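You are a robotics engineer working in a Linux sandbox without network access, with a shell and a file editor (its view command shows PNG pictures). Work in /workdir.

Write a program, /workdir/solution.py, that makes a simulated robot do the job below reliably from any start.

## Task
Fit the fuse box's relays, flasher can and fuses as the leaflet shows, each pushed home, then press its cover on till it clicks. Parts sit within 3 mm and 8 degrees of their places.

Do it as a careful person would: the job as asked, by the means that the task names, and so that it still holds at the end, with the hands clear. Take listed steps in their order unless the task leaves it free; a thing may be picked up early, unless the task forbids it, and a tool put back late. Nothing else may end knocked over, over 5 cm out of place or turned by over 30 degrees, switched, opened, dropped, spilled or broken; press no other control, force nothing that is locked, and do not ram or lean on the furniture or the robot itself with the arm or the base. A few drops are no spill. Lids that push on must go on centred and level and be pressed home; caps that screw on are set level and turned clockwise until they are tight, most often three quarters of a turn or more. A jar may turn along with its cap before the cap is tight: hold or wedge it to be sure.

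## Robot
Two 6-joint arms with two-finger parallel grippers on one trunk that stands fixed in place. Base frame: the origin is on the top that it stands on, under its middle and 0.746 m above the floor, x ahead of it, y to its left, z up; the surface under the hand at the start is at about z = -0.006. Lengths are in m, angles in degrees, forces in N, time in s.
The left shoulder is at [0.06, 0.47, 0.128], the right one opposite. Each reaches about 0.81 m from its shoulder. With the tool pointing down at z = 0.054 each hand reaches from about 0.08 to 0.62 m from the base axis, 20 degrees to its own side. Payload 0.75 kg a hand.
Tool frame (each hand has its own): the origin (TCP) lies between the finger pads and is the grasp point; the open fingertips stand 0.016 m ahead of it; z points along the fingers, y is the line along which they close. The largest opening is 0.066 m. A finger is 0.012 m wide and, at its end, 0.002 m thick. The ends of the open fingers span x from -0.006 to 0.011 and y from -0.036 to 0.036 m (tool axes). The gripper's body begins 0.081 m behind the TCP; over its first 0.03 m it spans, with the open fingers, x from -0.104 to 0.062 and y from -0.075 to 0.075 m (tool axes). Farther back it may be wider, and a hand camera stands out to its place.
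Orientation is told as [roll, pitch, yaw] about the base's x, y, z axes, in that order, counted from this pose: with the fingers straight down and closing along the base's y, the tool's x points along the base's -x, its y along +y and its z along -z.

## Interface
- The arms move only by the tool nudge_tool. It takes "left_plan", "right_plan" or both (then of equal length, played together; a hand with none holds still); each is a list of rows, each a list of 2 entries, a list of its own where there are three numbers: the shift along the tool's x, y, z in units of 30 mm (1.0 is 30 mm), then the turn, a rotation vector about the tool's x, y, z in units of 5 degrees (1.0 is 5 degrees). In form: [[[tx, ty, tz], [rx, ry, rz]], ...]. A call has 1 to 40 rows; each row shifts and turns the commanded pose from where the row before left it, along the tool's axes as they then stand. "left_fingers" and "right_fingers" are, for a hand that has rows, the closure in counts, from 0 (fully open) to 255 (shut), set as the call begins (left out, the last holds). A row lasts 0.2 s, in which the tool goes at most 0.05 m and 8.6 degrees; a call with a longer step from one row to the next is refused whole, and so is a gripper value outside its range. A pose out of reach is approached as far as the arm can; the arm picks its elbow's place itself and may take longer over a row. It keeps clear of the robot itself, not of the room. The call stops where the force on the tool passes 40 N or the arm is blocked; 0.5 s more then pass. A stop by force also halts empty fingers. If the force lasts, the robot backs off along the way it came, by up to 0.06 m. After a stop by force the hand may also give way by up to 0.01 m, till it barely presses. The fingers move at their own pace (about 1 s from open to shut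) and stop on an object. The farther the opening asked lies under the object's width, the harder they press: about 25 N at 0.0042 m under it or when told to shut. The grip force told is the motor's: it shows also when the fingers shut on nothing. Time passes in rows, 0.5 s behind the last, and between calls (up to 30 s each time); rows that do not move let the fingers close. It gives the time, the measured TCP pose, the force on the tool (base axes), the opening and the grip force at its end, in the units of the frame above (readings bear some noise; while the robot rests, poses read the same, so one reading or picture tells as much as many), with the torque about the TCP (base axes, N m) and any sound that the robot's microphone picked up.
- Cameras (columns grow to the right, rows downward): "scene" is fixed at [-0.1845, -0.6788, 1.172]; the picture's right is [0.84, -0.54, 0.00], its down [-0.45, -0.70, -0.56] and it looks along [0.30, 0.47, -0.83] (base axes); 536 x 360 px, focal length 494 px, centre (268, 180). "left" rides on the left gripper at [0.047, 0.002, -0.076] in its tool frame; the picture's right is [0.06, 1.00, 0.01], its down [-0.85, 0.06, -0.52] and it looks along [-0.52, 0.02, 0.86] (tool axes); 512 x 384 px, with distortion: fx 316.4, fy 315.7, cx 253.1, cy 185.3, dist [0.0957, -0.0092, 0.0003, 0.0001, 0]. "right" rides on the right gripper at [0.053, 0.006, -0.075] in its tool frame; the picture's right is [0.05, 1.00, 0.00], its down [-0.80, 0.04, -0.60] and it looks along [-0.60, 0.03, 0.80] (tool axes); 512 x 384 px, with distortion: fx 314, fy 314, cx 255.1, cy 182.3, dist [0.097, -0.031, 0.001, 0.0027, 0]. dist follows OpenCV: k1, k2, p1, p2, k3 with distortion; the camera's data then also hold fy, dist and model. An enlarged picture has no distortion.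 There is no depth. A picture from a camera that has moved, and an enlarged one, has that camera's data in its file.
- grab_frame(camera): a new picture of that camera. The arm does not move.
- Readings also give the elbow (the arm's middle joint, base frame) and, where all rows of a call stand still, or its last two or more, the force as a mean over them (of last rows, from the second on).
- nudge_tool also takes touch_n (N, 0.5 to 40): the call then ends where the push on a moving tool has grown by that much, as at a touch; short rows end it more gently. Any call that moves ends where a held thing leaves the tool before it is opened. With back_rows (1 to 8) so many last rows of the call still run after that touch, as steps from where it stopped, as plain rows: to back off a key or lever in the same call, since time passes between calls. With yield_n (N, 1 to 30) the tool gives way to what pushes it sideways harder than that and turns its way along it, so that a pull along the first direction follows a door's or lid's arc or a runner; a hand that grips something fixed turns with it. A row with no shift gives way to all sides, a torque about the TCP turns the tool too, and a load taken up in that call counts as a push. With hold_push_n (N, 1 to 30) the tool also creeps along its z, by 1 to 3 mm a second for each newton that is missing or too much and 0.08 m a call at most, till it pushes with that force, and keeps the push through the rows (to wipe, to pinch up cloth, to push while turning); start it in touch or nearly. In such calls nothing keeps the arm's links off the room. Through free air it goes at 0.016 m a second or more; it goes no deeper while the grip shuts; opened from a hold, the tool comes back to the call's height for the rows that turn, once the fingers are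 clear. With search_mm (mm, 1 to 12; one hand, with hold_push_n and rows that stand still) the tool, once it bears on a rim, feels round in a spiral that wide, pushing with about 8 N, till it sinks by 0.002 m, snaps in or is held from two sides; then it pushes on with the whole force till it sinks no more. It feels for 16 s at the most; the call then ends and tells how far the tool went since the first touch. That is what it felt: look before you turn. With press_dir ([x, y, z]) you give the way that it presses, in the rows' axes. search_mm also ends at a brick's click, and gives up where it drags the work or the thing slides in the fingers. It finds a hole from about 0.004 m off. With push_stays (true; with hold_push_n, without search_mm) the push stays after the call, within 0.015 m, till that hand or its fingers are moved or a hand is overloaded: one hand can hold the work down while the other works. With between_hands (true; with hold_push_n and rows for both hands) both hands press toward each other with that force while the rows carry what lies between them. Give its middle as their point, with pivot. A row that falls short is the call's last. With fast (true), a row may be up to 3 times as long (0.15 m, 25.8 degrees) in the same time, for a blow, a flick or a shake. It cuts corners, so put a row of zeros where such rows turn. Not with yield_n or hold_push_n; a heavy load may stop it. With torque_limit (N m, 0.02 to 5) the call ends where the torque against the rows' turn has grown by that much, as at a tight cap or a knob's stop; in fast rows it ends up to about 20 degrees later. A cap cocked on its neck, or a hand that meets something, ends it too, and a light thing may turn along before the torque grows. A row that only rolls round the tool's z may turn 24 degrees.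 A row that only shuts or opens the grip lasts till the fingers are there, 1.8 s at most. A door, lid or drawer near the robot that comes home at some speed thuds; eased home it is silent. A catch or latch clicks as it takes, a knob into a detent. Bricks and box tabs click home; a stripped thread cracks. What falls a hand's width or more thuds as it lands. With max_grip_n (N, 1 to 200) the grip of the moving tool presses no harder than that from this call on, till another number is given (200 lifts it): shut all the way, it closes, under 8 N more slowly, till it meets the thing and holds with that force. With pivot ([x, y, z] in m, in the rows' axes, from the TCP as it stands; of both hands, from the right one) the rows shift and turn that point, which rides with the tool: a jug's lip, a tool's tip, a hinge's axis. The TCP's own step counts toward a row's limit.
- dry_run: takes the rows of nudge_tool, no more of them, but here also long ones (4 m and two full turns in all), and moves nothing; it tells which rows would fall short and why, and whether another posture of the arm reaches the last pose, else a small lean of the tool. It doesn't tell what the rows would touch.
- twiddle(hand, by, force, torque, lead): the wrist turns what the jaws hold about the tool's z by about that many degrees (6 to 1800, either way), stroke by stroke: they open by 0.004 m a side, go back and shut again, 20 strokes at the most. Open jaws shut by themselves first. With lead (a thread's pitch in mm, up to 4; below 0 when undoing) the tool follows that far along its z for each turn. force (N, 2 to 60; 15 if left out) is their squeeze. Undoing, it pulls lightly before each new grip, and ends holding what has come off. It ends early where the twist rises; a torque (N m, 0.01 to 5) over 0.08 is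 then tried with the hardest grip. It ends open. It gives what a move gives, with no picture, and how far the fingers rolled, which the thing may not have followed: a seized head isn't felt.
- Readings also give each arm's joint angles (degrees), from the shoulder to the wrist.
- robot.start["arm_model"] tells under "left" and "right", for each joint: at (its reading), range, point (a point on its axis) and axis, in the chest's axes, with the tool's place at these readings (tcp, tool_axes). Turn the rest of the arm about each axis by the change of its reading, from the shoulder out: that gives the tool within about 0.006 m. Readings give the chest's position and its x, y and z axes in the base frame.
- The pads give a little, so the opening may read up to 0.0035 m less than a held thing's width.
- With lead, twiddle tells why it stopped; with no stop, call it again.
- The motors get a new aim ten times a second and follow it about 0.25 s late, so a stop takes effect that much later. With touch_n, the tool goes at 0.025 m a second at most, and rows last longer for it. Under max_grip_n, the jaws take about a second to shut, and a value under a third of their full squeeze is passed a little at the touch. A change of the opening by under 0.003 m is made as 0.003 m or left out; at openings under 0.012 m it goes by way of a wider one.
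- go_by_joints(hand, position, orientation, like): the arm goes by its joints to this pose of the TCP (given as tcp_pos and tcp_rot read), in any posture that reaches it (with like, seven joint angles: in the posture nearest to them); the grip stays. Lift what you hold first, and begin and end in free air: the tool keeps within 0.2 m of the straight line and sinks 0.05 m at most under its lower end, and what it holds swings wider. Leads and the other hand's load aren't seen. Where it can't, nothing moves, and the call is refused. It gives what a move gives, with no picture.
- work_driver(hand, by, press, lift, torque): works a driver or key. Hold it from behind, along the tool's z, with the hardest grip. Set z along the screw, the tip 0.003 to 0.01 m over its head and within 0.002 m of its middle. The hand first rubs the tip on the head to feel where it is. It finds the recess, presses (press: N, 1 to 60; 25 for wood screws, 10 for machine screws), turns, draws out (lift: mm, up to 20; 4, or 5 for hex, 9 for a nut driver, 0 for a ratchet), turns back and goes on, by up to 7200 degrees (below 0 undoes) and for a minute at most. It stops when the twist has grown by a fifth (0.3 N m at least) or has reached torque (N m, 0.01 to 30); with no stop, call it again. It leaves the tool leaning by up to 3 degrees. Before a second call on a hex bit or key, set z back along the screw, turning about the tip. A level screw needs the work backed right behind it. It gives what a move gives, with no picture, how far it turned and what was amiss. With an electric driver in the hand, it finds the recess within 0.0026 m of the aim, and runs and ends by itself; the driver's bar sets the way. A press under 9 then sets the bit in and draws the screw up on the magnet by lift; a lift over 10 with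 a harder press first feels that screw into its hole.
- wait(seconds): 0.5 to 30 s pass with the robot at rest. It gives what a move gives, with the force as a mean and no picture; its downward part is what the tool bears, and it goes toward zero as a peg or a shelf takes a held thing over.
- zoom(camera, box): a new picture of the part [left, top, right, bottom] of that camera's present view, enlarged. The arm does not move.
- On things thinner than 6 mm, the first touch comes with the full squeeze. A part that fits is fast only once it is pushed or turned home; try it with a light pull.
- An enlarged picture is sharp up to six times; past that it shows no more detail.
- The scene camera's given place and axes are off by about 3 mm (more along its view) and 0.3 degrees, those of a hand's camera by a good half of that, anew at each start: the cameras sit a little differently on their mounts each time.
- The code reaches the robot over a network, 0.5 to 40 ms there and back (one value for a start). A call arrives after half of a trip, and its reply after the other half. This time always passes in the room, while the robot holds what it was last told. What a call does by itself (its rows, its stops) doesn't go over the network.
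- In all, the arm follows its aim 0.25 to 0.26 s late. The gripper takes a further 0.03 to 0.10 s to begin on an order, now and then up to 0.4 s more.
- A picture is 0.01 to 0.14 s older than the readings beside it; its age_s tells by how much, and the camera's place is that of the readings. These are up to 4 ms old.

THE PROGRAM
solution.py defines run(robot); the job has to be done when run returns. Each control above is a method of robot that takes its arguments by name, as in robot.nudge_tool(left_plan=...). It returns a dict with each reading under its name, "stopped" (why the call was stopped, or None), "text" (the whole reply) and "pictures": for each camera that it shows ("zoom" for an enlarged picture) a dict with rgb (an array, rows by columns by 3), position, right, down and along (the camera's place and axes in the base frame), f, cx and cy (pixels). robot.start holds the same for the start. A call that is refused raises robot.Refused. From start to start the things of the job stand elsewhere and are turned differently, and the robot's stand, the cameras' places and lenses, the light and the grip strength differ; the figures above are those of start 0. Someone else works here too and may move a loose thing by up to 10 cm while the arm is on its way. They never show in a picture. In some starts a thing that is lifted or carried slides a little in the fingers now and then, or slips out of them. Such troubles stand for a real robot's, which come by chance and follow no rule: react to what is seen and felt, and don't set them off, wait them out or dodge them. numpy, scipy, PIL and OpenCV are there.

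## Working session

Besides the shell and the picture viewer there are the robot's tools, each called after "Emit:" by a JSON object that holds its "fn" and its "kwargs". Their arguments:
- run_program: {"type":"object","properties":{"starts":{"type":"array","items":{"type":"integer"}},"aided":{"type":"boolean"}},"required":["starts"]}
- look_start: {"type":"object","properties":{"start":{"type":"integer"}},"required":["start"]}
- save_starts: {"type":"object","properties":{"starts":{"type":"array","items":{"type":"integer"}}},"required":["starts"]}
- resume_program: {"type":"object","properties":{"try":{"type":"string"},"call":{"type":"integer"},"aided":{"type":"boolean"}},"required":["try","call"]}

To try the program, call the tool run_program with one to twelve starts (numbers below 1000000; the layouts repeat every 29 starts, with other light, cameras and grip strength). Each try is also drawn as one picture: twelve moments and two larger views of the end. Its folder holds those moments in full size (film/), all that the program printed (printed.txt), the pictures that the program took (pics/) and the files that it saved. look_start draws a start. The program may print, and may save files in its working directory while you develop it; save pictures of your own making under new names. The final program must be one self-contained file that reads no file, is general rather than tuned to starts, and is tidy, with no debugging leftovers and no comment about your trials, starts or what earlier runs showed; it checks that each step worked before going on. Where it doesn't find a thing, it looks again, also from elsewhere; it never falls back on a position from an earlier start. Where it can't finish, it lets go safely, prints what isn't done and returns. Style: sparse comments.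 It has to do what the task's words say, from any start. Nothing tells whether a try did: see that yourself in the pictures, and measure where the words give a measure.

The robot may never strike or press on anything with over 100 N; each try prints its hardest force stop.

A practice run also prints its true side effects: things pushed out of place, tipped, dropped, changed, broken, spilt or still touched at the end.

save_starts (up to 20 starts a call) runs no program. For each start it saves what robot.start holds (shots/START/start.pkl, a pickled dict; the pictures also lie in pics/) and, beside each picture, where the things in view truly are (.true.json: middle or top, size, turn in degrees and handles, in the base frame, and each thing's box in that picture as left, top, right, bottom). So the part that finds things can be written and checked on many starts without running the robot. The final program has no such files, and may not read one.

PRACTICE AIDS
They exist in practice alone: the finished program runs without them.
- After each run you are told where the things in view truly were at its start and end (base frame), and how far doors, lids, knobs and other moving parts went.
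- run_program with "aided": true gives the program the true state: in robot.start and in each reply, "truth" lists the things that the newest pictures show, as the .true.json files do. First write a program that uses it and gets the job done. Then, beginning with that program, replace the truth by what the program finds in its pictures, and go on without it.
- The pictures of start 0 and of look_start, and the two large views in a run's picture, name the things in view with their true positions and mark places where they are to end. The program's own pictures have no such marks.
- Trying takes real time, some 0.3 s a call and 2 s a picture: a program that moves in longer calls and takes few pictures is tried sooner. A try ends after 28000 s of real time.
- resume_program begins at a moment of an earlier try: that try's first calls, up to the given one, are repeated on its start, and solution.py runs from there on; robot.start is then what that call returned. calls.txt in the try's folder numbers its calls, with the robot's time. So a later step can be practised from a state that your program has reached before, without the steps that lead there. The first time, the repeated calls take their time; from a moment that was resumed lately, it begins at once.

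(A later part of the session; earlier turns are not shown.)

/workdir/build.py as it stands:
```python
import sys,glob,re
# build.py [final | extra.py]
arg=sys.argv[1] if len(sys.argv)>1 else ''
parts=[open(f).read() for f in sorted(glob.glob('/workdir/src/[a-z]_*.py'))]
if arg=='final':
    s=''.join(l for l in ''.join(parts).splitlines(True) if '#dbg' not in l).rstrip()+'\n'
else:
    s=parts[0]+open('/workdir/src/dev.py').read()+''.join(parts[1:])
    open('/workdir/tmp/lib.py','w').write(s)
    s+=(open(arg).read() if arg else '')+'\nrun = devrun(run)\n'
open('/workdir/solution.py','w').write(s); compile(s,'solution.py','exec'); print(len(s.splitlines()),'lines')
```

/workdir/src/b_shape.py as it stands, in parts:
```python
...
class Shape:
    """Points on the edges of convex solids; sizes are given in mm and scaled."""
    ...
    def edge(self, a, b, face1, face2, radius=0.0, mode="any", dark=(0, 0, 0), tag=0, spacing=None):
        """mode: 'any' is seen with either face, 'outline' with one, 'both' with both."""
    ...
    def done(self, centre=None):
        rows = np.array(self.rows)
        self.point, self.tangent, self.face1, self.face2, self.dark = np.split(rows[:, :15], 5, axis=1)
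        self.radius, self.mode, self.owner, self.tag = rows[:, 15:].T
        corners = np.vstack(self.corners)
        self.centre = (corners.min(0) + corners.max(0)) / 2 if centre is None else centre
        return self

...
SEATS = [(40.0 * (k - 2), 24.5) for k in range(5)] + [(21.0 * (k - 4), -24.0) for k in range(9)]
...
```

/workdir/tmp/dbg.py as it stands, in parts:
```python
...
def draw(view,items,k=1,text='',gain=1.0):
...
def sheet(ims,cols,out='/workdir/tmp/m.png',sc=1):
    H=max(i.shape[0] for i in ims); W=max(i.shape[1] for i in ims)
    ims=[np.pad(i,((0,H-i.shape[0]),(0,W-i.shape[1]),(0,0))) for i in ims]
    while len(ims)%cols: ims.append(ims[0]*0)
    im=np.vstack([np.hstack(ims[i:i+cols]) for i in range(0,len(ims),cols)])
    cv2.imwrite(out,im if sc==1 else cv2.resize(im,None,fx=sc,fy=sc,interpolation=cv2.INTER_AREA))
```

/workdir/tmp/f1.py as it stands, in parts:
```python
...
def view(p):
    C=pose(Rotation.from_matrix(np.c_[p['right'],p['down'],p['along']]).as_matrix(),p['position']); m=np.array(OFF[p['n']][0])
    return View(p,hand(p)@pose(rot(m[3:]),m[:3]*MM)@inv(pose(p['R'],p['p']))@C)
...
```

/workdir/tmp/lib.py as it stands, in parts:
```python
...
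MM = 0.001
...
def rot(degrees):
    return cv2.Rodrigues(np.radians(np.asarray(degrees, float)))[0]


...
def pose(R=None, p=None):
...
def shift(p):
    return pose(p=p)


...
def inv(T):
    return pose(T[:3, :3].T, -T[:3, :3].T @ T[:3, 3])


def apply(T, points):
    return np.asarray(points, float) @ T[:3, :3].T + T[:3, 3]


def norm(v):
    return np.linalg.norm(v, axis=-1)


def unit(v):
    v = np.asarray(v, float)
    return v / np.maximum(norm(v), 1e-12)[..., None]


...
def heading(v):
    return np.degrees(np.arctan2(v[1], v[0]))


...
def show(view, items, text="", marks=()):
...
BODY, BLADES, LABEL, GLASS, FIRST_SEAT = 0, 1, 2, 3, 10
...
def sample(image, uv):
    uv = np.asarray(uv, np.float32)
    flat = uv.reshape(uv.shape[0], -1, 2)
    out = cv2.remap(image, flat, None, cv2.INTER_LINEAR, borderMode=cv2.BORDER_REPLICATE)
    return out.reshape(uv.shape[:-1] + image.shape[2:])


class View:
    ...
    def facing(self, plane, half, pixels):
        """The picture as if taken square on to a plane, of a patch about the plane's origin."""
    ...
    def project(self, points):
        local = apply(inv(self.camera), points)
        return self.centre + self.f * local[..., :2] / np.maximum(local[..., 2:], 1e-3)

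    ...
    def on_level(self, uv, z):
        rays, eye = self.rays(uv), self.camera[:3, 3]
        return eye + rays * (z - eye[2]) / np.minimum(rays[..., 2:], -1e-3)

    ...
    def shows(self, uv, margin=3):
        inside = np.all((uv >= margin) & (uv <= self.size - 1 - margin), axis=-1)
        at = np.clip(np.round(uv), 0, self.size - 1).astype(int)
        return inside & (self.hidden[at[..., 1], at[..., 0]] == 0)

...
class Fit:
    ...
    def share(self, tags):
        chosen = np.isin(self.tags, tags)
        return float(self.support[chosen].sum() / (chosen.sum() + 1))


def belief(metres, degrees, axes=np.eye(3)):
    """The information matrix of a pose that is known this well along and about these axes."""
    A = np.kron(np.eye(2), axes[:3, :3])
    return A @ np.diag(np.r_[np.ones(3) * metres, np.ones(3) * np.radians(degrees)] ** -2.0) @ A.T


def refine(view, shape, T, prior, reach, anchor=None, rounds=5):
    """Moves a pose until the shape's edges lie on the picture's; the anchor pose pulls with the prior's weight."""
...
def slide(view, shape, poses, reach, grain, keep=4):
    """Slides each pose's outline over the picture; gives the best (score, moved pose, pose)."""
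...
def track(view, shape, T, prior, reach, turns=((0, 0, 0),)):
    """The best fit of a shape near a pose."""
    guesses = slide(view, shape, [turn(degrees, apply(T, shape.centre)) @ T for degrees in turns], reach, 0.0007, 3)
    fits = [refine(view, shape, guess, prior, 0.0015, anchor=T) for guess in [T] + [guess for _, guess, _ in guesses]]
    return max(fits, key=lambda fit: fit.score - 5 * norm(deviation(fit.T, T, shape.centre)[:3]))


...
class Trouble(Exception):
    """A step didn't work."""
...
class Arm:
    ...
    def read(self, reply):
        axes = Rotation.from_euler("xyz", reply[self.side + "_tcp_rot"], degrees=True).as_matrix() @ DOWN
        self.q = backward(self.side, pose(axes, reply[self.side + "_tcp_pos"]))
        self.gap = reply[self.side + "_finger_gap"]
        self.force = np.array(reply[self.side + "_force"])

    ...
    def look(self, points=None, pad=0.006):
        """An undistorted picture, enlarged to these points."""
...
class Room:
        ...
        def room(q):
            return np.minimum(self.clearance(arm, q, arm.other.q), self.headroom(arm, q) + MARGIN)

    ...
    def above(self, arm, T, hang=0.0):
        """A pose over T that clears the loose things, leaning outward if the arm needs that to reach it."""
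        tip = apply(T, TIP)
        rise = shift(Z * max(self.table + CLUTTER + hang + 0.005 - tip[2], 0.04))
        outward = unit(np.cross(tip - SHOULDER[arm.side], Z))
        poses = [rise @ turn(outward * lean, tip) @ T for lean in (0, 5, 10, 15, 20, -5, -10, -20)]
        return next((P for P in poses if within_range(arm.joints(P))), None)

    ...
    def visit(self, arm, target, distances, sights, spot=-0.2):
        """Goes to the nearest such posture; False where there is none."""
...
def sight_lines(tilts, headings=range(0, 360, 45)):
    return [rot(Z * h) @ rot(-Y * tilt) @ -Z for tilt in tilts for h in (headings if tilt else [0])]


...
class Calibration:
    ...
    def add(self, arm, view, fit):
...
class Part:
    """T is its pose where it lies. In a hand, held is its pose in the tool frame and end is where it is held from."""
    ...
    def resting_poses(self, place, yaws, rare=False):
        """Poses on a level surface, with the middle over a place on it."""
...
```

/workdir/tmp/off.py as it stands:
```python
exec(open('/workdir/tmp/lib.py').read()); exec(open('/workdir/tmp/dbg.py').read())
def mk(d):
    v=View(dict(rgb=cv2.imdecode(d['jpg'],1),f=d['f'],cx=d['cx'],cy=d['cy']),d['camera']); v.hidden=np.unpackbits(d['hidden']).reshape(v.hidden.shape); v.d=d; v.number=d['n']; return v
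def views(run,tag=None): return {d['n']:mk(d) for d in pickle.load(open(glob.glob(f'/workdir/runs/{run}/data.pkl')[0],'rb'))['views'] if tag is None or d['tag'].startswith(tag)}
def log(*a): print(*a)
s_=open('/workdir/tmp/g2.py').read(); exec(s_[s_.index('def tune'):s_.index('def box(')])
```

View /workdir/tmp/m.png

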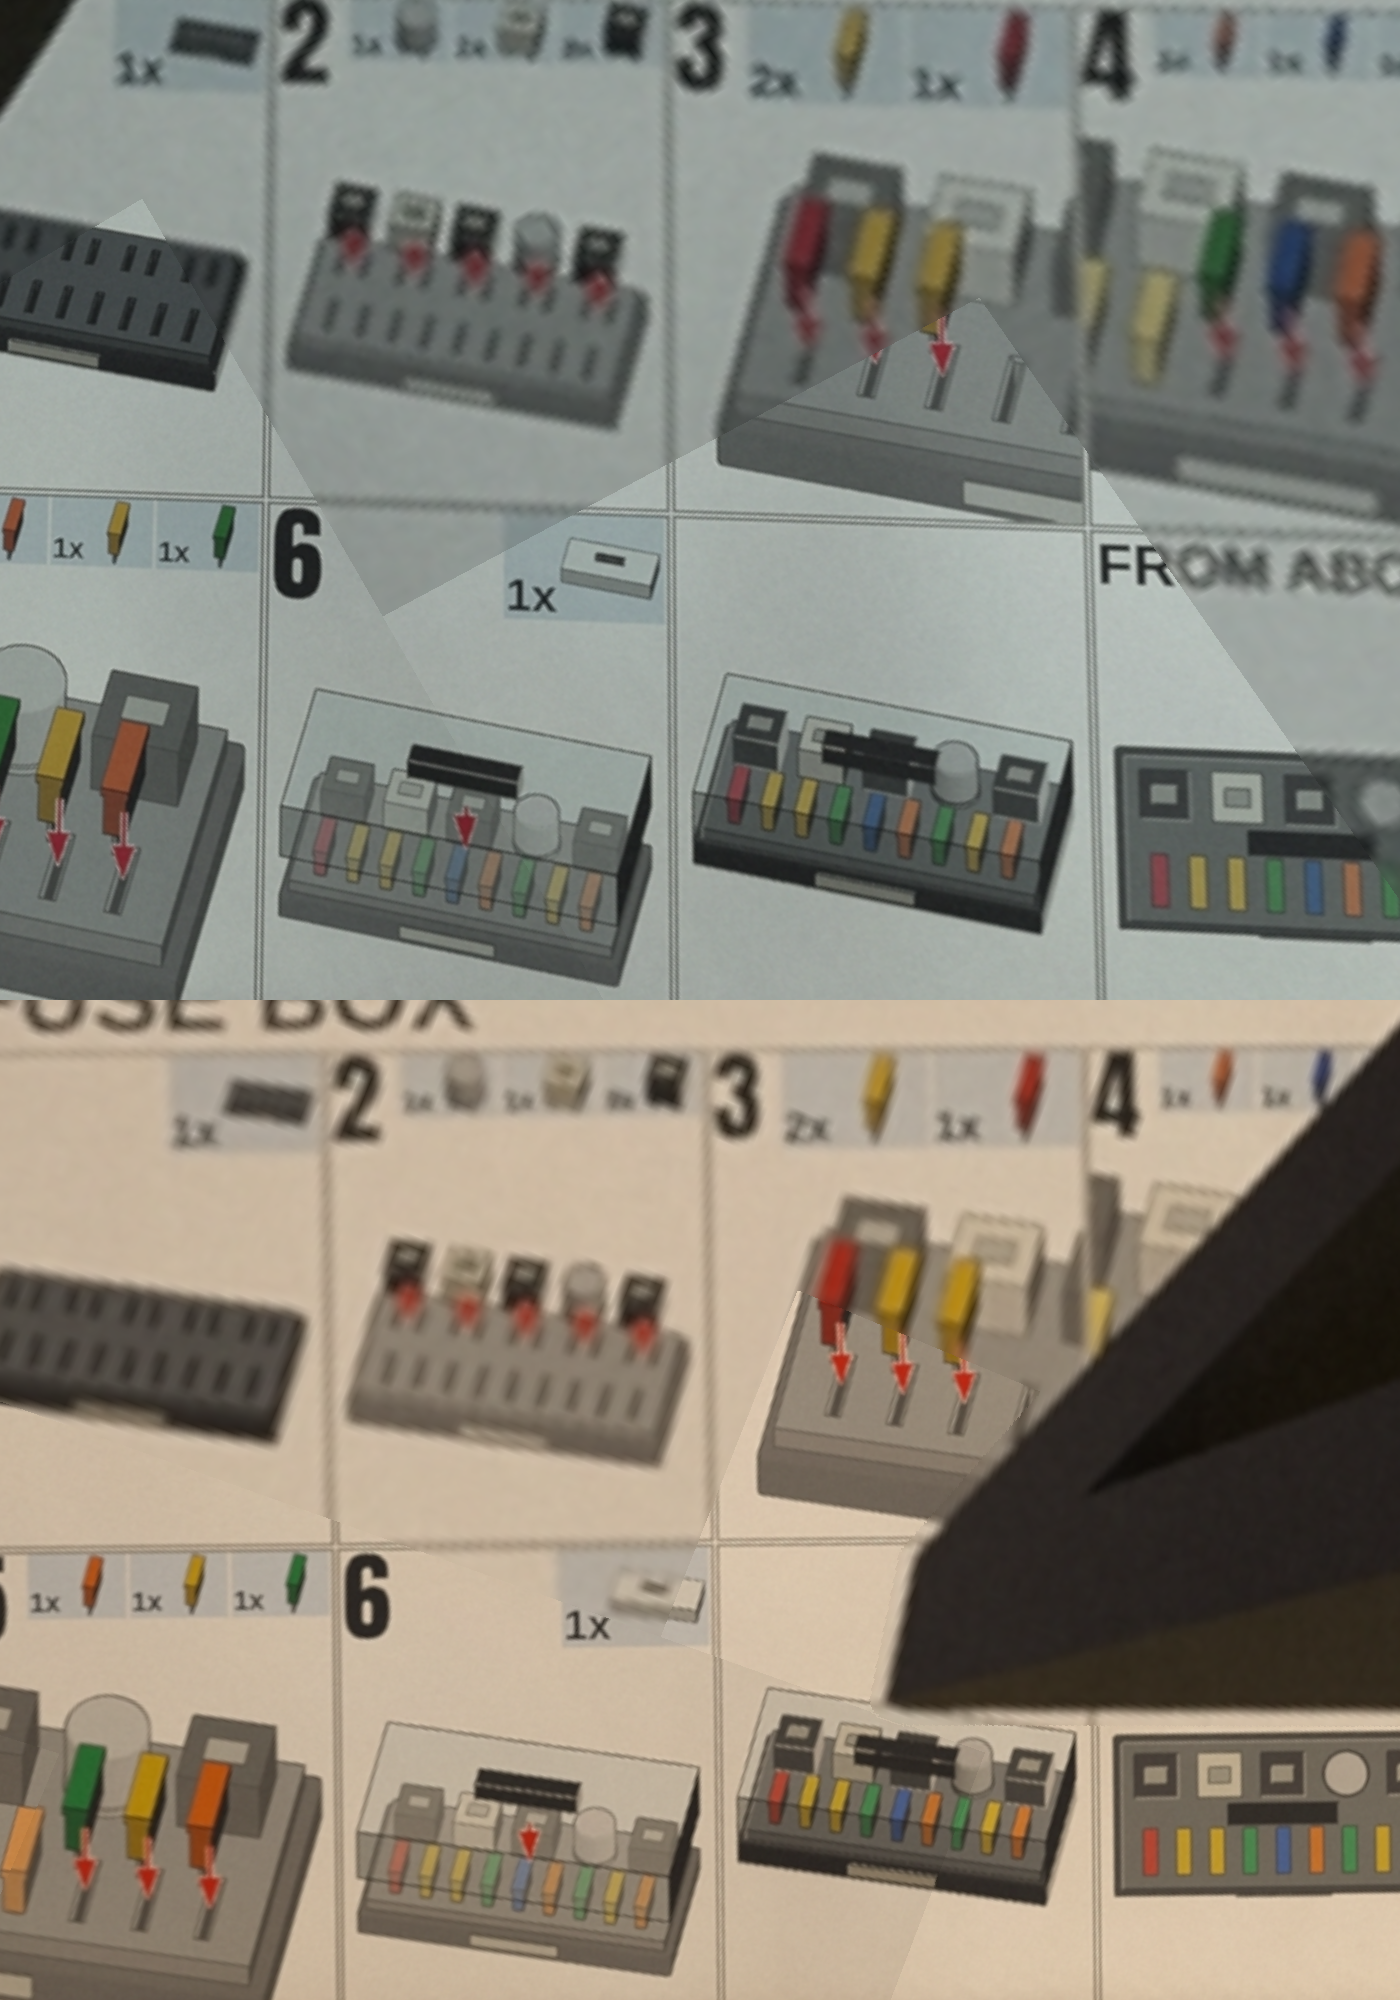

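```bash
cd /workdir && cat > src/g_leaflet.py <<'E'
# ---------------------------------------------------------------- the leaflet

SHEET, PLAN, PLAN_SCALE = np.array([210, 149.5, 0]), np.array([151.5, -83, 0]), 0.42
LEAN = 60


def rectangle(shape, middle, half, **marks):
    for out, along in ((X * half[0], Y * half[1]), (Y * half[1], X * half[0])):
        for sign in (-1, 1):
            shape.edge(middle + sign * out - along, middle + sign * out + along, Z, Z, **marks)


def sheet_shape():
    shape = Shape(1, 10)
    rectangle(shape, 0, SHEET)
    rectangle(shape, PLAN, np.array([107, 51]) * PLAN_SCALE, spacing=3)
    for x in (-101, 0, 101):
        shape.edge((x, -142, 0), (x, 118, 0), Z, Z, spacing=15)
    shape.edge((-202, -12, 0), (202, -12, 0), Z, Z, spacing=15)
    return shape.done(np.zeros(3))


def plan_shape():
    """The finished box as the leaflet draws it from above."""
    shape = Shape(PLAN_SCALE, 4)
    rectangle(shape, 0, (107, 51), spacing=8)
    rectangle(shape, 0, (35, 7))
    for x, y in SEATS[5:]:
        rectangle(shape, np.array([x, y, 0]), (4.5, 14.6))
    return shape.done(np.zeros(3))


def find_sheet(view, spot):
    shape, guesses = sheet_shape(), []
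    for yaw in range(-35, 36, 5):
        plane = pose(rot(Z * (yaw - 90)) @ rot(X * LEAN), spot)
        poses = [shift((spot - view.camera[:3, 3]) * (k - 1)) @ plane for k in np.geomspace(0.65, 1.4, 24)]
        guesses += slide(view.facing(plane, (0.55, 0.3), 600), shape, poses, 0.33, 0.005, 2)
    guesses = sorted(guesses, key=lambda guess: -guess[0])[:5]
    return max((refine(view, shape, T, belief(0.05, [2, 2, 5]), 0.006) for _, T, _ in guesses), key=lambda fit: fit.score)


def mean_colour(view, points):
    uv = view.project(points)
    seen = view.shows(uv)
    return np.median(sample(view.rgb, uv)[seen], axis=0) if seen.mean() > 0.6 else None


def hue(rgb):
    """Hue (degrees) and saturation of a colour."""
    return cv2.cvtColor(np.float32([[rgb]]), cv2.COLOR_RGB2HSV)[0, 0, :2]


def read_plan(view, T):
    """The kind and colour of the part in each seat; None if the drawing can't be read."""
    def colour(middle, offsets):
        points = np.add(middle, list(offsets))
        return mean_colour(view, apply(T, np.c_[points, 0 * points[:, 0]] * PLAN_SCALE * MM))

    ring = [(s * r * a, s * r * b) for s in (-1, 1) for r in (10, 11, 12) for a, b in ((1, 0), (0, 1))]
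    paper = colour((0, 0), itertools.product(range(-90, 91, 15), (-62, 62)))
    deck = colour((0, 0), itertools.product((-85, -70, -55, 55, 70, 85), (-3, 0, 3)))
    sides = [colour(seat, ring) for seat in SEATS[:5]]
    corners = [colour(seat, itertools.product((-12.3, -11.7, 11.7, 12.3), repeat=2)) for seat in SEATS[:5]]
    fuses = [colour(seat, itertools.product((-1.5, 0, 1.5), range(-10, 11, 2))) for seat in SEATS[5:]]
    if any(c is None for c in [paper, deck] + sides + corners + fuses) or min(hue(c / paper)[1] for c in fuses) < 0.25:
        return None
    plan = []
    for side, corner in zip(sides, corners):
        light = side.sum() > deck.sum()
        plan.append(("can" if light and 2 * corner.sum() < (side + deck).sum() else "relay", side / paper))
    return plan + [("fuse", c / paper) for c in fuses]


E
mv src/g_leaflet.py src/i_leaflet.py; mv src/i_find.py src/j_find.py
sed -i 's/        corners = np.vstack(self.corners)\n//' src/b_shape.py
python - <<'E'
s=open('src/b_shape.py').read()
s=s.replace("""        corners = np.vstack(self.corners)
        self.centre = (corners.min(0) + corners.max(0)) / 2 if centre is None else centre
""","""        self.hull = np.vstack(self.corners or [self.point])
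        self.centre = (self.hull.min(0) + self.hull.max(0)) / 2 if centre is None else centre
""")
open('src/b_shape.py','w').write(s)
E
python build.py; cat > tmp/l3.py <<'E'
exec(open('tmp/off.py').read())
ims=[]
for s in (5,6,14,17,19,26):
    S=pickle.load(open(f'runs/017_start{s}/state.pkl','rb')); ZL=views(f'017_start{s}','zleaf')
    for v,y in zip(views(f'017_start{s}','leaf').values(),(-0.28,-0.1,0.1)):
        t=time.time(); f=find_sheet(v,np.array([0.63,y,S['table']+0.12])); t=time.time()-t
        eye=v.camera[:3,3]; foot=apply(f.T,-Y*SHEET[1]*MM); k=(S['table']-eye[2])/(foot[2]-eye[2])
        print(s,v.number,f'{f.score:.2f} n{len(f.support)} k{k:.3f} {S["box"][1]:.3f}',(eye+k*(foot-eye))*1000,round(heading(f.T[:,0])+90,1),round(np.degrees(np.arccos(f.T[2,2])),1),round(f.T[2,0]*57,1),round(t,1))
        ims.append(draw(v,[(sheet_shape(),f.T)],1,f'{s} {f.score:.2f}'))
        if y==-0.1:
            for z in ZL.values():
                T=f.T@shift(PLAN*MM)
                if z.shows(z.project(T[:3,3])):
                    g=track(z,plan_shape(),T,belief(0.01,2),0.004); p=read_plan(z,g.T); print('    ',round(g.score,2),apply(inv(T),g.T[:3,3])*1000,p and [(k[0],*(hue(c)*[1,100]).astype(int).tolist(),int(c.max()*100)) for k,c in p])
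sheet(ims,6,sc=0.62)
E
python tmp/l3.py
```

```text
1379 lines
5 39 0.84 n193 k0.940 0.956 [531.1  -27.57 -10.99] -2.0 60.6 -0.6 4.2
5 41 0.81 n275 k0.940 0.956 [530.08 -28.46 -10.99] -2.8 60.0 -0.1 4.0
     0.88 [ 0.48 -0.39 -0.83] [('r', 218, 4, 34), ('r', 81, 2, 87), ('r', 214, 3, 33), ('c', 201, 2, 80), ('r', 228, 3, 33), ('f', 355, 56, 82), ('f', 46, 64, 89), ('f', 46, 65, 88), ('f', 132, 47, 65), ('f', 216, 56, 72), ('f', 21, 61, 86), ('f', 131, 47, 63), ('f', 46, 65, 85), ('f', 21, 62, 87)]
5 47 0.53 n255 k0.936 0.956 [536.76  63.51 -10.99] -1.8 61.8 -0.3 4.5
6 39 0.83 n195 k1.080 0.937 [540.49 -91.58  -2.86] -6.4 61.8 0.5 4.1
6 41 0.78 n205 k1.077 0.937 [537.19 -91.36  -2.86] -6.4 60.7 0.4 3.9
6 47 0.77 n153 k1.107 0.937 [ 541.87 -107.93   -2.86] -5.6 58.4 0.1 4.6
14 39 0.80 n286 k0.952 0.938 [ 578.51 -183.16   -0.89] -12.0 60.9 0.2 4.5
14 41 0.80 n264 k0.942 0.938 [ 572.84 -184.11   -0.89] -12.1 60.8 0.2 4.6
     0.88 [ 1.16 -0.24 -1.01] None
14 47 0.67 n183 k0.853 0.938 [ 574.76 -170.32   -0.89] -8.0 59.1 -2.3 4.6
17 40 0.78 n269 k0.992 0.985 [ 592.02 -249.14   -0.55] 14.1 60.7 0.3 4.1
17 42 0.77 n273 k0.992 0.985 [ 590.85 -252.06   -0.55] 15.3 60.8 -0.6 4.0
     0.83 [-2.74  0.35  4.08] None
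17 48 0.81 n310 k1.001 0.985 [ 595.49 -258.73   -0.55] 15.1 60.8 -0.3 3.8
19 39 0.82 n182 k1.102 0.926 [543.98 -76.51  -4.6 ] 1.8 61.4 0.5 4.2
19 41 0.80 n248 k1.104 0.926 [544.01 -75.93  -4.6 ] 1.5 60.9 0.4 3.9
     0.83 [ 0.46 -0.39  0.45] [('r', 224, 5, 34), ('r', 64, 2, 86), ('r', 269, 3, 32), ('c', 205, 2, 79), ('r', 257, 3, 31), ('f', 3, 57, 80), ('f', 48, 64, 87), ('f', 48, 65, 86), ('f', 138, 45, 63), ('f', 220, 53, 72), ('f', 25, 64, 83), ('f', 138, 45, 61), ('f', 48, 64, 83), ('f', 25, 64, 83)]
19 47 0.45 n243 k0.676 0.926 [537.75   7.76  -4.6 ] 2.7 62.7 -0.5 3.9
26 39 0.82 n237 k0.952 0.986 [ 508.37 -120.06   -2.14] -13.8 61.4 0.3 4.2
26 41 0.77 n197 k0.957 0.986 [ 506.81 -119.29   -2.14] -13.4 59.9 0.2 4.1
26 47 0.39 n235 k0.614 0.986 [465.66 208.83  -2.14] -11.4 62.3 -1.4 4.4
```

View /workdir/tmp/m.png

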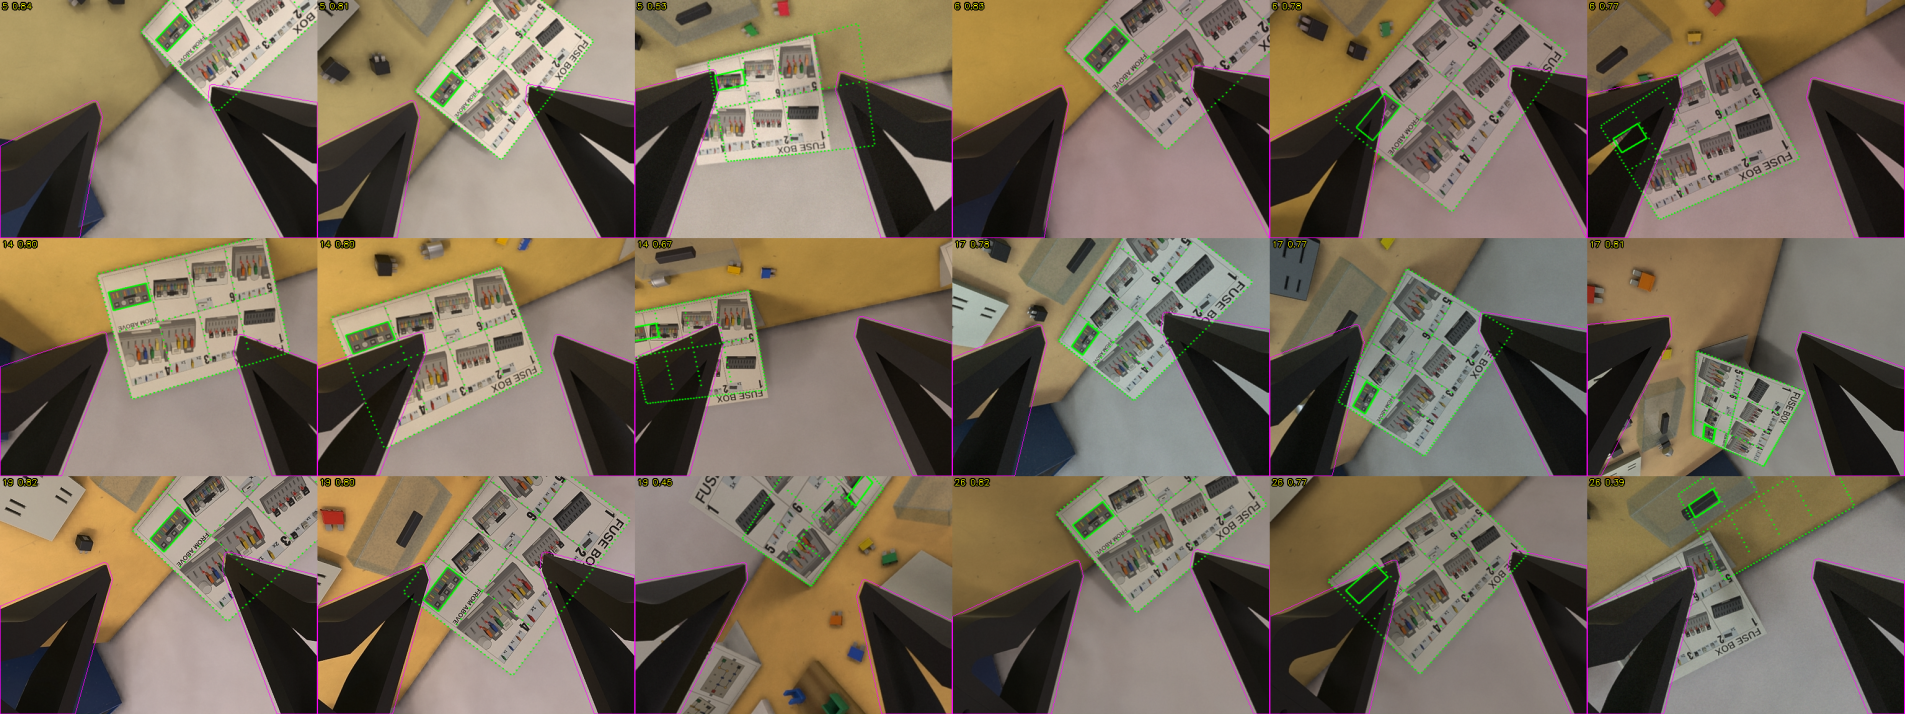

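```bash
cd /workdir && python - <<'E'
s=open('src/i_leaflet.py').read()
s+='''def read_leaflet(room, arms):
    for y in (-0.15, -0.3, 0.0, 0.15, -0.22, -0.08, -0.42, 0.3):
        arm, spot = arms[y < 0.1], np.array([0.63, y, room.table + 0.12])
        if not room.visit(arm, spot, (0.48, 0.43, 0.38), sight_lines((52, 60), (-15, 0, 15)), -0.15):
            continue
        view = arm.look()
        sheet, eye = find_sheet(view, spot), view.camera[:3, 3]
        show(view, [(sheet_shape(), sheet.T)], f"sheet {sheet.score:.2f}")  #dbg
        if sheet.score < 0.65:
            continue
        scale = (room.table - eye[2]) / (apply(sheet.T, -Y * SHEET * MM)[2] - eye[2])
        frame = pose(sheet.T, eye + scale * (sheet.T[:3, 3] - eye))
        middle = apply(frame, PLAN * scale * MM)
        for arm, headings in itertools.product((arm, arm.other), ((-10, 0, 10), (-30, 30))):
            if room.visit(arm, middle, (0.4, 0.45, 0.35), sight_lines((45, 55), headings), -0.2):
                view = arm.look(middle, 0.055)
                eye = view.camera[:3, 3]
                fit = track(view, plan_shape(), pose(frame, eye + (middle - eye) / scale), belief(0.015, 3), 0.015)
                show(view, [(plan_shape(), fit.T)], f"plan {fit.score:.2f}")  #dbg
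                plan = read_plan(view, fit.T) if fit.score > 0.65 else None
                if plan:
                    room.leaflet = frame @ shift(-Z * 0.06), SHEET * scale * MM + Z * 0.06
                    log("plan", [(k[0], *(hue(c) * [1, 100]).astype(int).tolist(), int(c.max() * 100)) for k, c in plan])  #dbg
                    return plan
    raise Trouble("the leaflet couldn't be read")


'''
open('src/i_leaflet.py','w').write(s)
s=open('src/j_find.py').read()
s+='''def disc(radius):
    grid = np.arange(-int(radius), int(radius) + 1)
    return (np.hypot(grid[:, None], grid) <= radius).astype(np.uint8)


def blobs(view, level):
    """Places where something of about a part's size stands out from what is around it, the clearest first."""
    middle = view.on_level(view.centre, level)
    plan = view.facing(shift(middle), (0.4, 0.4), 500)
    seen = plan.hidden == 0
    rgb = plan.rgb.copy()
    rgb[~seen] = np.median(rgb[seen], axis=0)
    tone = np.log(cv2.GaussianBlur(rgb.astype(np.float32), (0, 0), 0.7) + 25)
    tone -= 0.35 * tone.mean(2, keepdims=True)
    core = cv2.GaussianBlur(tone, (0, 0), 1.8)
    contrast = []
    for angle in np.radians(range(0, 360, 20)):
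        ring = [np.roll(tone, np.round(r * np.array([np.sin(angle), np.cos(angle)])).astype(int), (0, 1)) for r in (10, 13, 16)]
        contrast.append(np.max([norm(core - outside) for outside in ring], axis=0))
    strength = np.sort(contrast, axis=0)[:4].mean(0) * cv2.erode(seen.astype(np.uint8), disc(5))
    v, u = np.nonzero((strength > 0.1) & (strength == cv2.dilate(strength, disc(12))))
    order = np.argsort(-strength[v, u])
    places = plan.on_level(np.c_[u, v][order], level)
    keep = unit(places - view.camera[:3, 3])[:, 2] < -0.62
    return places[keep], strength[v, u][order][keep]


'''
open('src/j_find.py','w').write(s)
E
python build.py; cat > tmp/p1.py <<'E'
exec(open('tmp/off.py').read())
ims=[]; TP=[];FP=[]; bad=[]
for run in sorted(glob.glob('runs/01[67]_*')):
    run=run[5:]; S=pickle.load(open(f'runs/{run}/state.pkl','rb')); n=0
    for v in views(run,'wide').values():
        t=time.time(); P,s=blobs(v,S['table']+0.008); t=time.time()-t
        used=np.zeros(len(P),bool)
        for th in v.d['truth'] or []:
            c=np.array(th['centre'])
            if th['name'].split()[-1] in ('fuse','relay','can'):
                d=norm(P-v.on_level(v.project(c),S['table']+0.008)) if len(P) else np.array([1]); 
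                if len(P): used|=d<0.025
                if all(v.shows(v.project(c+0.022*np.array(o))) for o in ((1,0,0),(-1,0,0),(0,1,0),(0,-1,0))) and unit(c-v.camera[:3,3])[2]<-0.68:
                    TP.append((th['name'],s[d.argmin()] if d.min()<0.025 else 0,d.min()))
                    if TP[-1][1]<0.16: bad.append((run,v.number,*TP[-1])); u=v.project(c).astype(int)+40; ims.append(cv2.resize(np.pad(v.rgb,((40,40),(40,40),(0,0)))[u[1]-40:u[1]+40,u[0]-40:u[0]+40,::-1],None,fx=2.5,fy=2.5))
        FP+=list(s[~used]); n+=1
print(t)
for name in sorted(set(t[0] for t in TP)): a=np.array([t[1:] for t in TP if t[0]==name]); print(name,len(a),np.percentile(a[:,0],[0,5,25,50]),np.percentile(a[:,1],[50,90])*1000)
print([(th,int((np.array(FP)>th).sum()/8)) for th in (0.1,0.13,0.16,0.2,0.3,0.4)]); print([(b[0][4:],b[1],b[2],round(float(b[3]),2)) for b in bad]); sheet(ims,8)
E
python tmp/p1.py
```

```text
1433 lines
0.24440264701843262
black relay 59 [0.   0.62 0.74 0.87] [10.87 17.83]
blue fuse 20 [0.91 0.91 1.04 1.11] [6.58 8.63]
flasher can 17 [0.28 0.42 0.51 0.56] [11.65 15.22]
green fuse 46 [0.45 0.58 0.68 0.74] [ 9.65 17.19]
orange fuse 42 [0.   0.3  0.4  0.64] [11.15 15.26]
red fuse 17 [0.45 0.46 0.64 0.84] [ 6.92 14.34]
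white relay 17 [0.29 0.44 0.52 0.57] [10.05 18.67]
yellow fuse 67 [0.   0.36 0.46 0.65] [ 9.01 15.59]
[(0.1, 457), (0.13, 434), (0.16, 412), (0.2, 376), (0.3, 251), (0.4, 146)]
[('start0', 73, 'yellow fuse', 0.0), ('start0', 73, 'black relay', 0.0), ('start26', 107, 'orange fuse', 0.0)]
```

View /workdir/tmp/m.png

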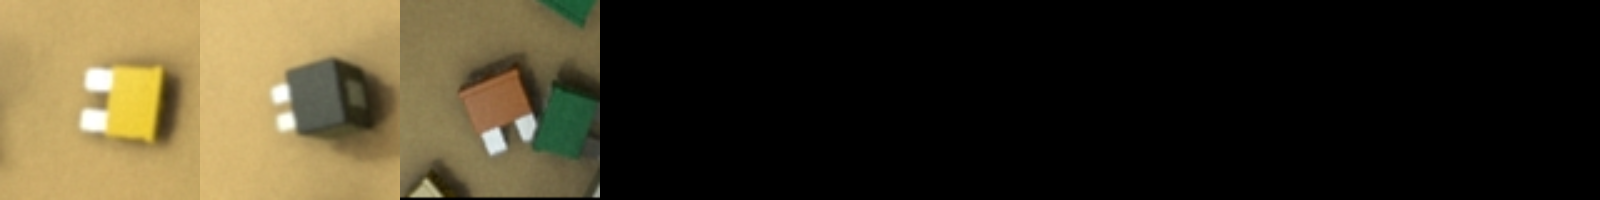

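```bash
cd /workdir && python - <<'E'
s=open('src/j_find.py').read()
s=s.replace("""    middle = view.on_level(view.centre, level)
    plan = view.facing(shift(middle), (0.4, 0.4), 500)""","""    plan = view.facing(shift(np.r_[view.camera[:2, 3], level]), (0.42, 0.42), 500)""")
s=s.replace("cv2.GaussianBlur(rgb.astype(np.float32), (0, 0), 0.7)","cv2.medianBlur(rgb, 7).astype(np.float32)").replace("(0, 0), 1.8)","(0, 0), 2.2)").replace("disc(12)","disc(9)")
s+='''def identify(view, place, levels, scale, kinds=("fuse", "relay", "can"), rare=False):
    """The part and resting pose that best fit what the picture shows at a place."""
    fits = []
    for kind in kinds:
        part = Part(kind, scale)
        poses = [T for level in levels
                 for T in part.resting_poses(view.on_level(view.project(place), level + 0.008) - Z * 0.008, range(0, 360, 8), rare)]
        for _, T, start in slide(view, part.shape, poses, 0.018, 0.0012, 3):
            middle = apply(T, part.shape.centre)
            T = shift(view.on_level(view.project(middle), apply(start, part.shape.centre)[2]) - middle) @ T
            fits.append((refine(view, part.shape, T, belief([0.01, 0.01, 0.002], [2, 2, 10]), 0.002, rounds=4), part))
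    fit, part = max(fits, key=lambda item: item[0].score)
    part.T = fit.T
    return part, fit, fits


'''
open('src/j_find.py','w').write(s)
E
python build.py; python tmp/p1.py; cat > tmp/p2.py <<'E'
exec(open('tmp/off.py').read())
R=[]
for run in sorted(glob.glob('runs/01[67]_*')):
    run=run[5:]; S=pickle.load(open(f'runs/{run}/state.pkl','rb')); n=0
    for v in views(run,'zoom').values():
        th=v.d['target']; c=np.array(th['centre']); t=time.time()
        p,f,fits=identify(v,c,[S['table']],S['box'][1]); t=time.time()-t
        k=th['name'].split()[-1]; own=max(g.score for g,q in fits if q.kind==k); other=max(g.score for g,q in fits if q.kind!=k)
        R.append((own,other,f.share([BLADES]),th['name'],draw(v,[(p.shape,p.T)],1,f'{run[9:]} {th["name"]} {own:.2f} {other:.2f} bl {f.share([BLADES]):.2f} {((p.middle-c)*1000).round()}',1.4)))
print(t)
for name in sorted(set(r[3] for r in R)): a=np.array([r[:3] for r in R if r[3]==name]); print(name,len(a),np.percentile(a[:,0],[0,10,50]),a[:,1].max().round(2),np.percentile(a[:,2],[0,10,50]))
R.sort(key=lambda r:r[0]); sheet([r[4] for r in R[:20]],5,sc=0.72)
E
python tmp/p2.py
```

```text
1448 lines
0.2378702163696289
black relay 59 [0.35 0.56 0.68 0.86] [ 9.98 17.72]
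blue fuse 20 [0.89 0.89 1.01 1.08] [6.46 8.69]
flasher can 17 [0.26 0.33 0.41 0.48] [11.21 16.26]
green fuse 46 [0.4  0.5  0.61 0.7 ] [ 6.72 14.74]
orange fuse 42 [0.   0.26 0.32 0.61] [10.26 15.87]
red fuse 17 [0.37 0.4  0.62 0.81] [ 4.2  13.32]
white relay 17 [0.27 0.28 0.47 0.52] [10.52 14.14]
yellow fuse 67 [0.   0.23 0.37 0.62] [ 8.25 15.18]
[(0.1, 565), (0.13, 525), (0.16, 481), (0.2, 417), (0.3, 219), (0.4, 101)]
[('start0', 94, 'yellow fuse', 0.0), ('start26', 107, 'orange fuse', 0.0)]
0.5179054737091064
black relay 24 [0.45 0.59 0.7 ] 0.52 [0.   0.55 0.68]
blue fuse 8 [0.66 0.67 0.72] 0.42 [0.6  0.62 0.77]
flasher can 8 [0.56 0.64 0.71] 0.46 [0.04 0.47 0.72]
green fuse 16 [0.57 0.62 0.69] 0.54 [0.39 0.61 0.7 ]
orange fuse 16 [0.32 0.63 0.69] 0.46 [0.2  0.48 0.65]
red fuse 8 [0.6 0.6 0.7] 0.46 [0.49 0.5  0.6 ]
white relay 8 [0.62 0.67 0.73] 0.42 [0.6  0.6  0.71]
yellow fuse 24 [0.58 0.61 0.68] 0.47 [0.47 0.53 0.68]
```

View /workdir/tmp/m.png

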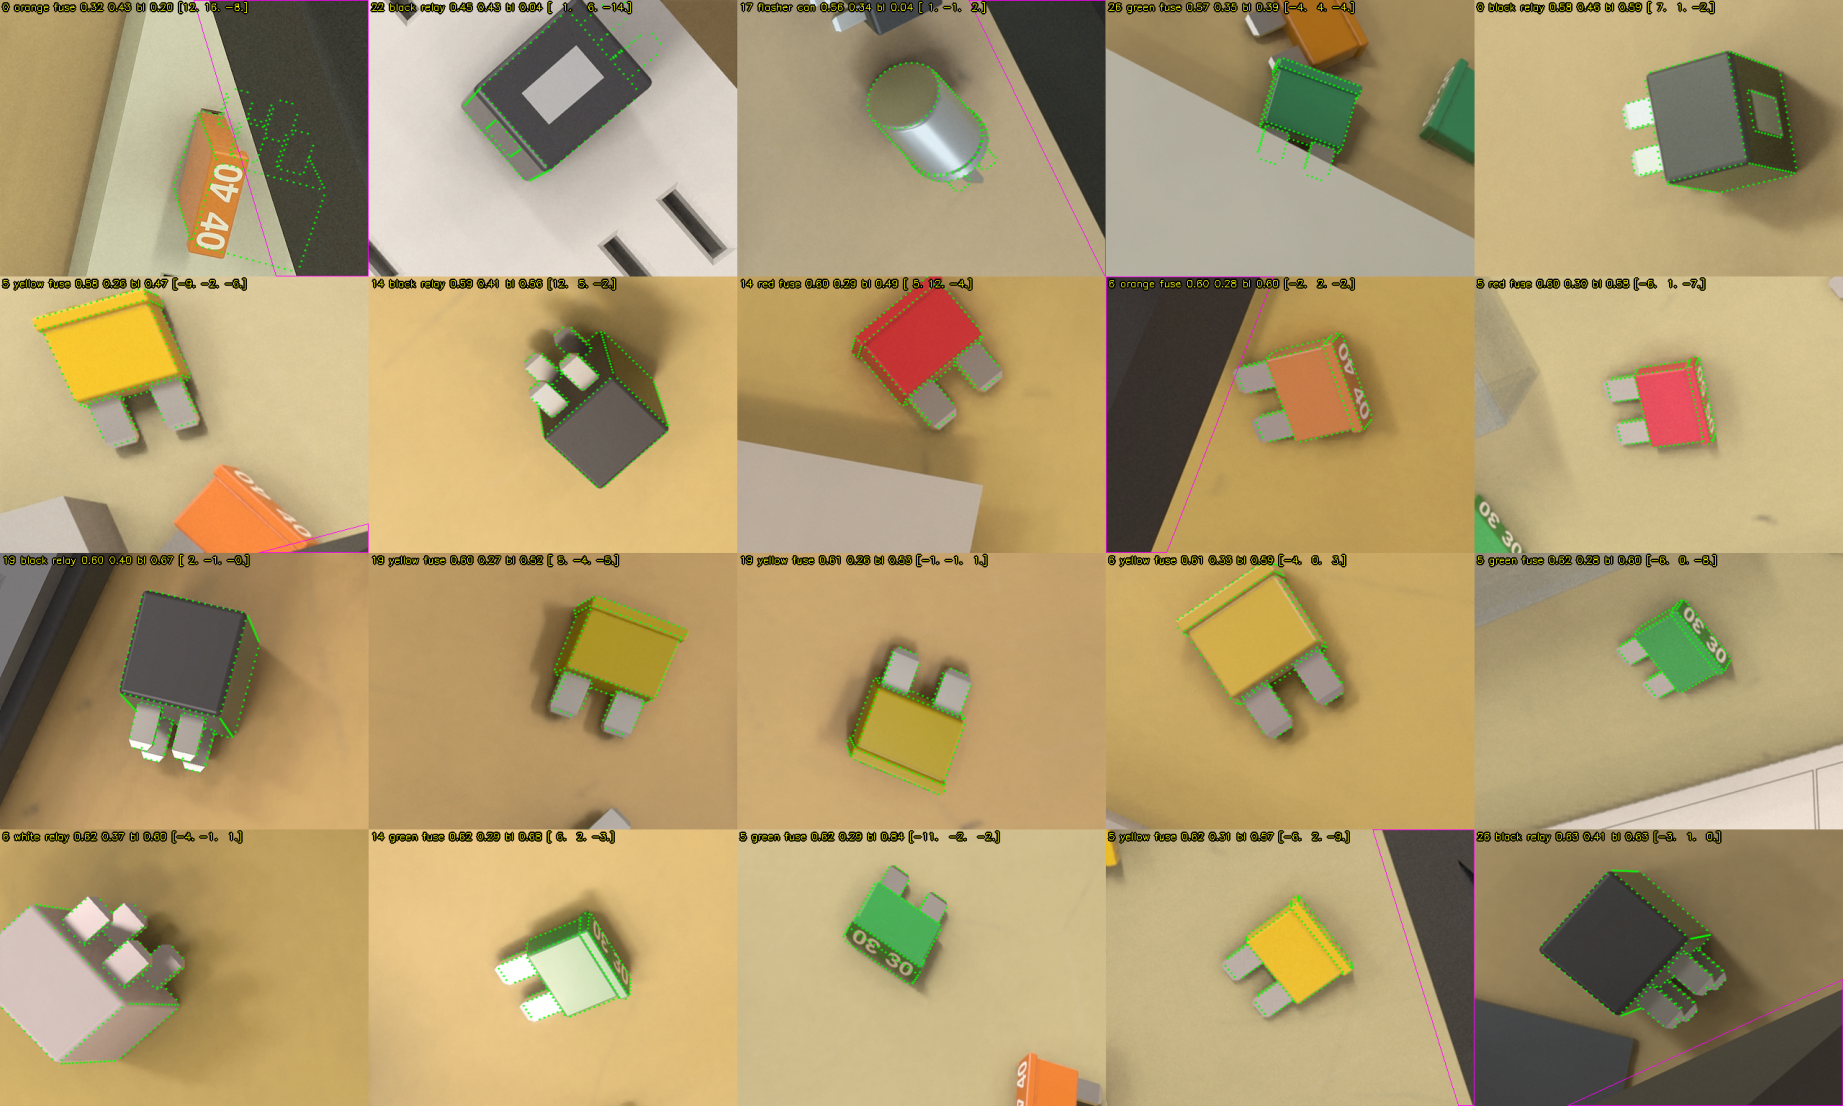

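```bash
cd /workdir && cat > tmp/p3.py <<'E'
exec(open('tmp/off.py').read())
def quick(view,place,level,scale):
    best=[]
    for kind in ('fuse','relay','can'):
        part=Part(kind,scale); p=np.r_[place[:2],level]
        poses=part.resting_poses(p,range(0,360,15))+[pose(rot(Z*y),view.on_level(view.project(place),level+0.035)-Z*0.016) for y in range(0,180 if kind!='can' else 1,15)]
        g=slide(view,part.shape,poses,0.02,0.001,1)[0]
        best.append((g[0],refine(view,part.shape,g[1],belief(0.004,[2,2,10]),0.002,rounds=2).score))
    return np.max(best,0)
TP=[];FP=[]
for run in sorted(glob.glob('runs/01[67]_*'))[int(sys.argv[1])::2][:3]:
    run=run[5:]; S=pickle.load(open(f'runs/{run}/state.pkl','rb')); n=0
    for v in views(run,'wide').values():
        P,s=blobs(v,S['table']+0.008)
        TH=[th for th in v.d['truth'] or [] if th['name'].split()[-1] in ('fuse','relay','can')]
        for p,k in zip(P,s):
            if k<0.2 or not(0<p[0]<0.62 and abs(p[1])<0.62) or np.all(np.abs(apply(inv(S['box'][0]),p))[:2]<[0.1,0.05]): continue
            d=min([norm(p-v.on_level(v.project(th['centre']),S['table']+0.008)) for th in TH]+[1])
            t=time.time(); q=quick(v,p,S['table'],S['box'][1]); t=time.time()-t
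            if d<0.022: TP.append((k,*q))
            elif d>0.04: FP.append((k,*q))
TP,FP=np.array(TP),np.array(FP); print(t,len(TP),len(FP)); print(np.percentile(TP,[0,2,5,10,50],axis=0).T); print(np.percentile(FP,[50,70,80,90,95,100],axis=0).T)
E
python tmp/p3.py 0 & python tmp/p3.py 1; wait
```

```text
0.2149486541748047 162 757
[[0.22 0.26 0.3  0.36 0.65]
 [0.21 0.24 0.27 0.29 0.37]
 [0.5  0.58 0.6  0.63 0.73]]
[[0.31 0.37 0.42 0.5  0.66 1.03]
 [0.29 0.32 0.34 0.38 0.4  0.52]
 [0.54 0.6  0.62 0.65 0.69 0.86]]
0.2269291877746582 141 798
[[0.22 0.29 0.33 0.38 0.69]
 [0.19 0.21 0.24 0.28 0.37]
 [0.45 0.54 0.6  0.63 0.73]]
[[0.29 0.36 0.41 0.51 0.68 1.01]
 [0.28 0.32 0.35 0.38 0.41 0.49]
 [0.52 0.58 0.61 0.66 0.71 0.85]]
```

```bash
cd /workdir && cat > tmp/p4.py <<'E'
exec(open('tmp/off.py').read())
ims=[]
for run in ('017_start6','017_start26'):
    S=pickle.load(open(f'runs/{run}/state.pkl','rb')); n=0
    for v in list(views(run,'wide').values())[:8]:
        P,s=blobs(v,S['table']+0.008); im=draw(v,[],1,'',1.3)
        for p,k in zip(P,s):
            if k>float(sys.argv[1]) and 0<p[0]<0.62: u=tuple(v.project(p).astype(int).tolist()); cv2.circle(im,u,3,(255,0,255),-1); cv2.putText(im,f'{k*100:.0f}',(u[0]+5,u[1]),0,0.5,(255,0,0),2)
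        ims.append(im)
sheet(ims,4,sc=0.9)
E
python tmp/p4.py 0.2
```

```text
(no output)
```

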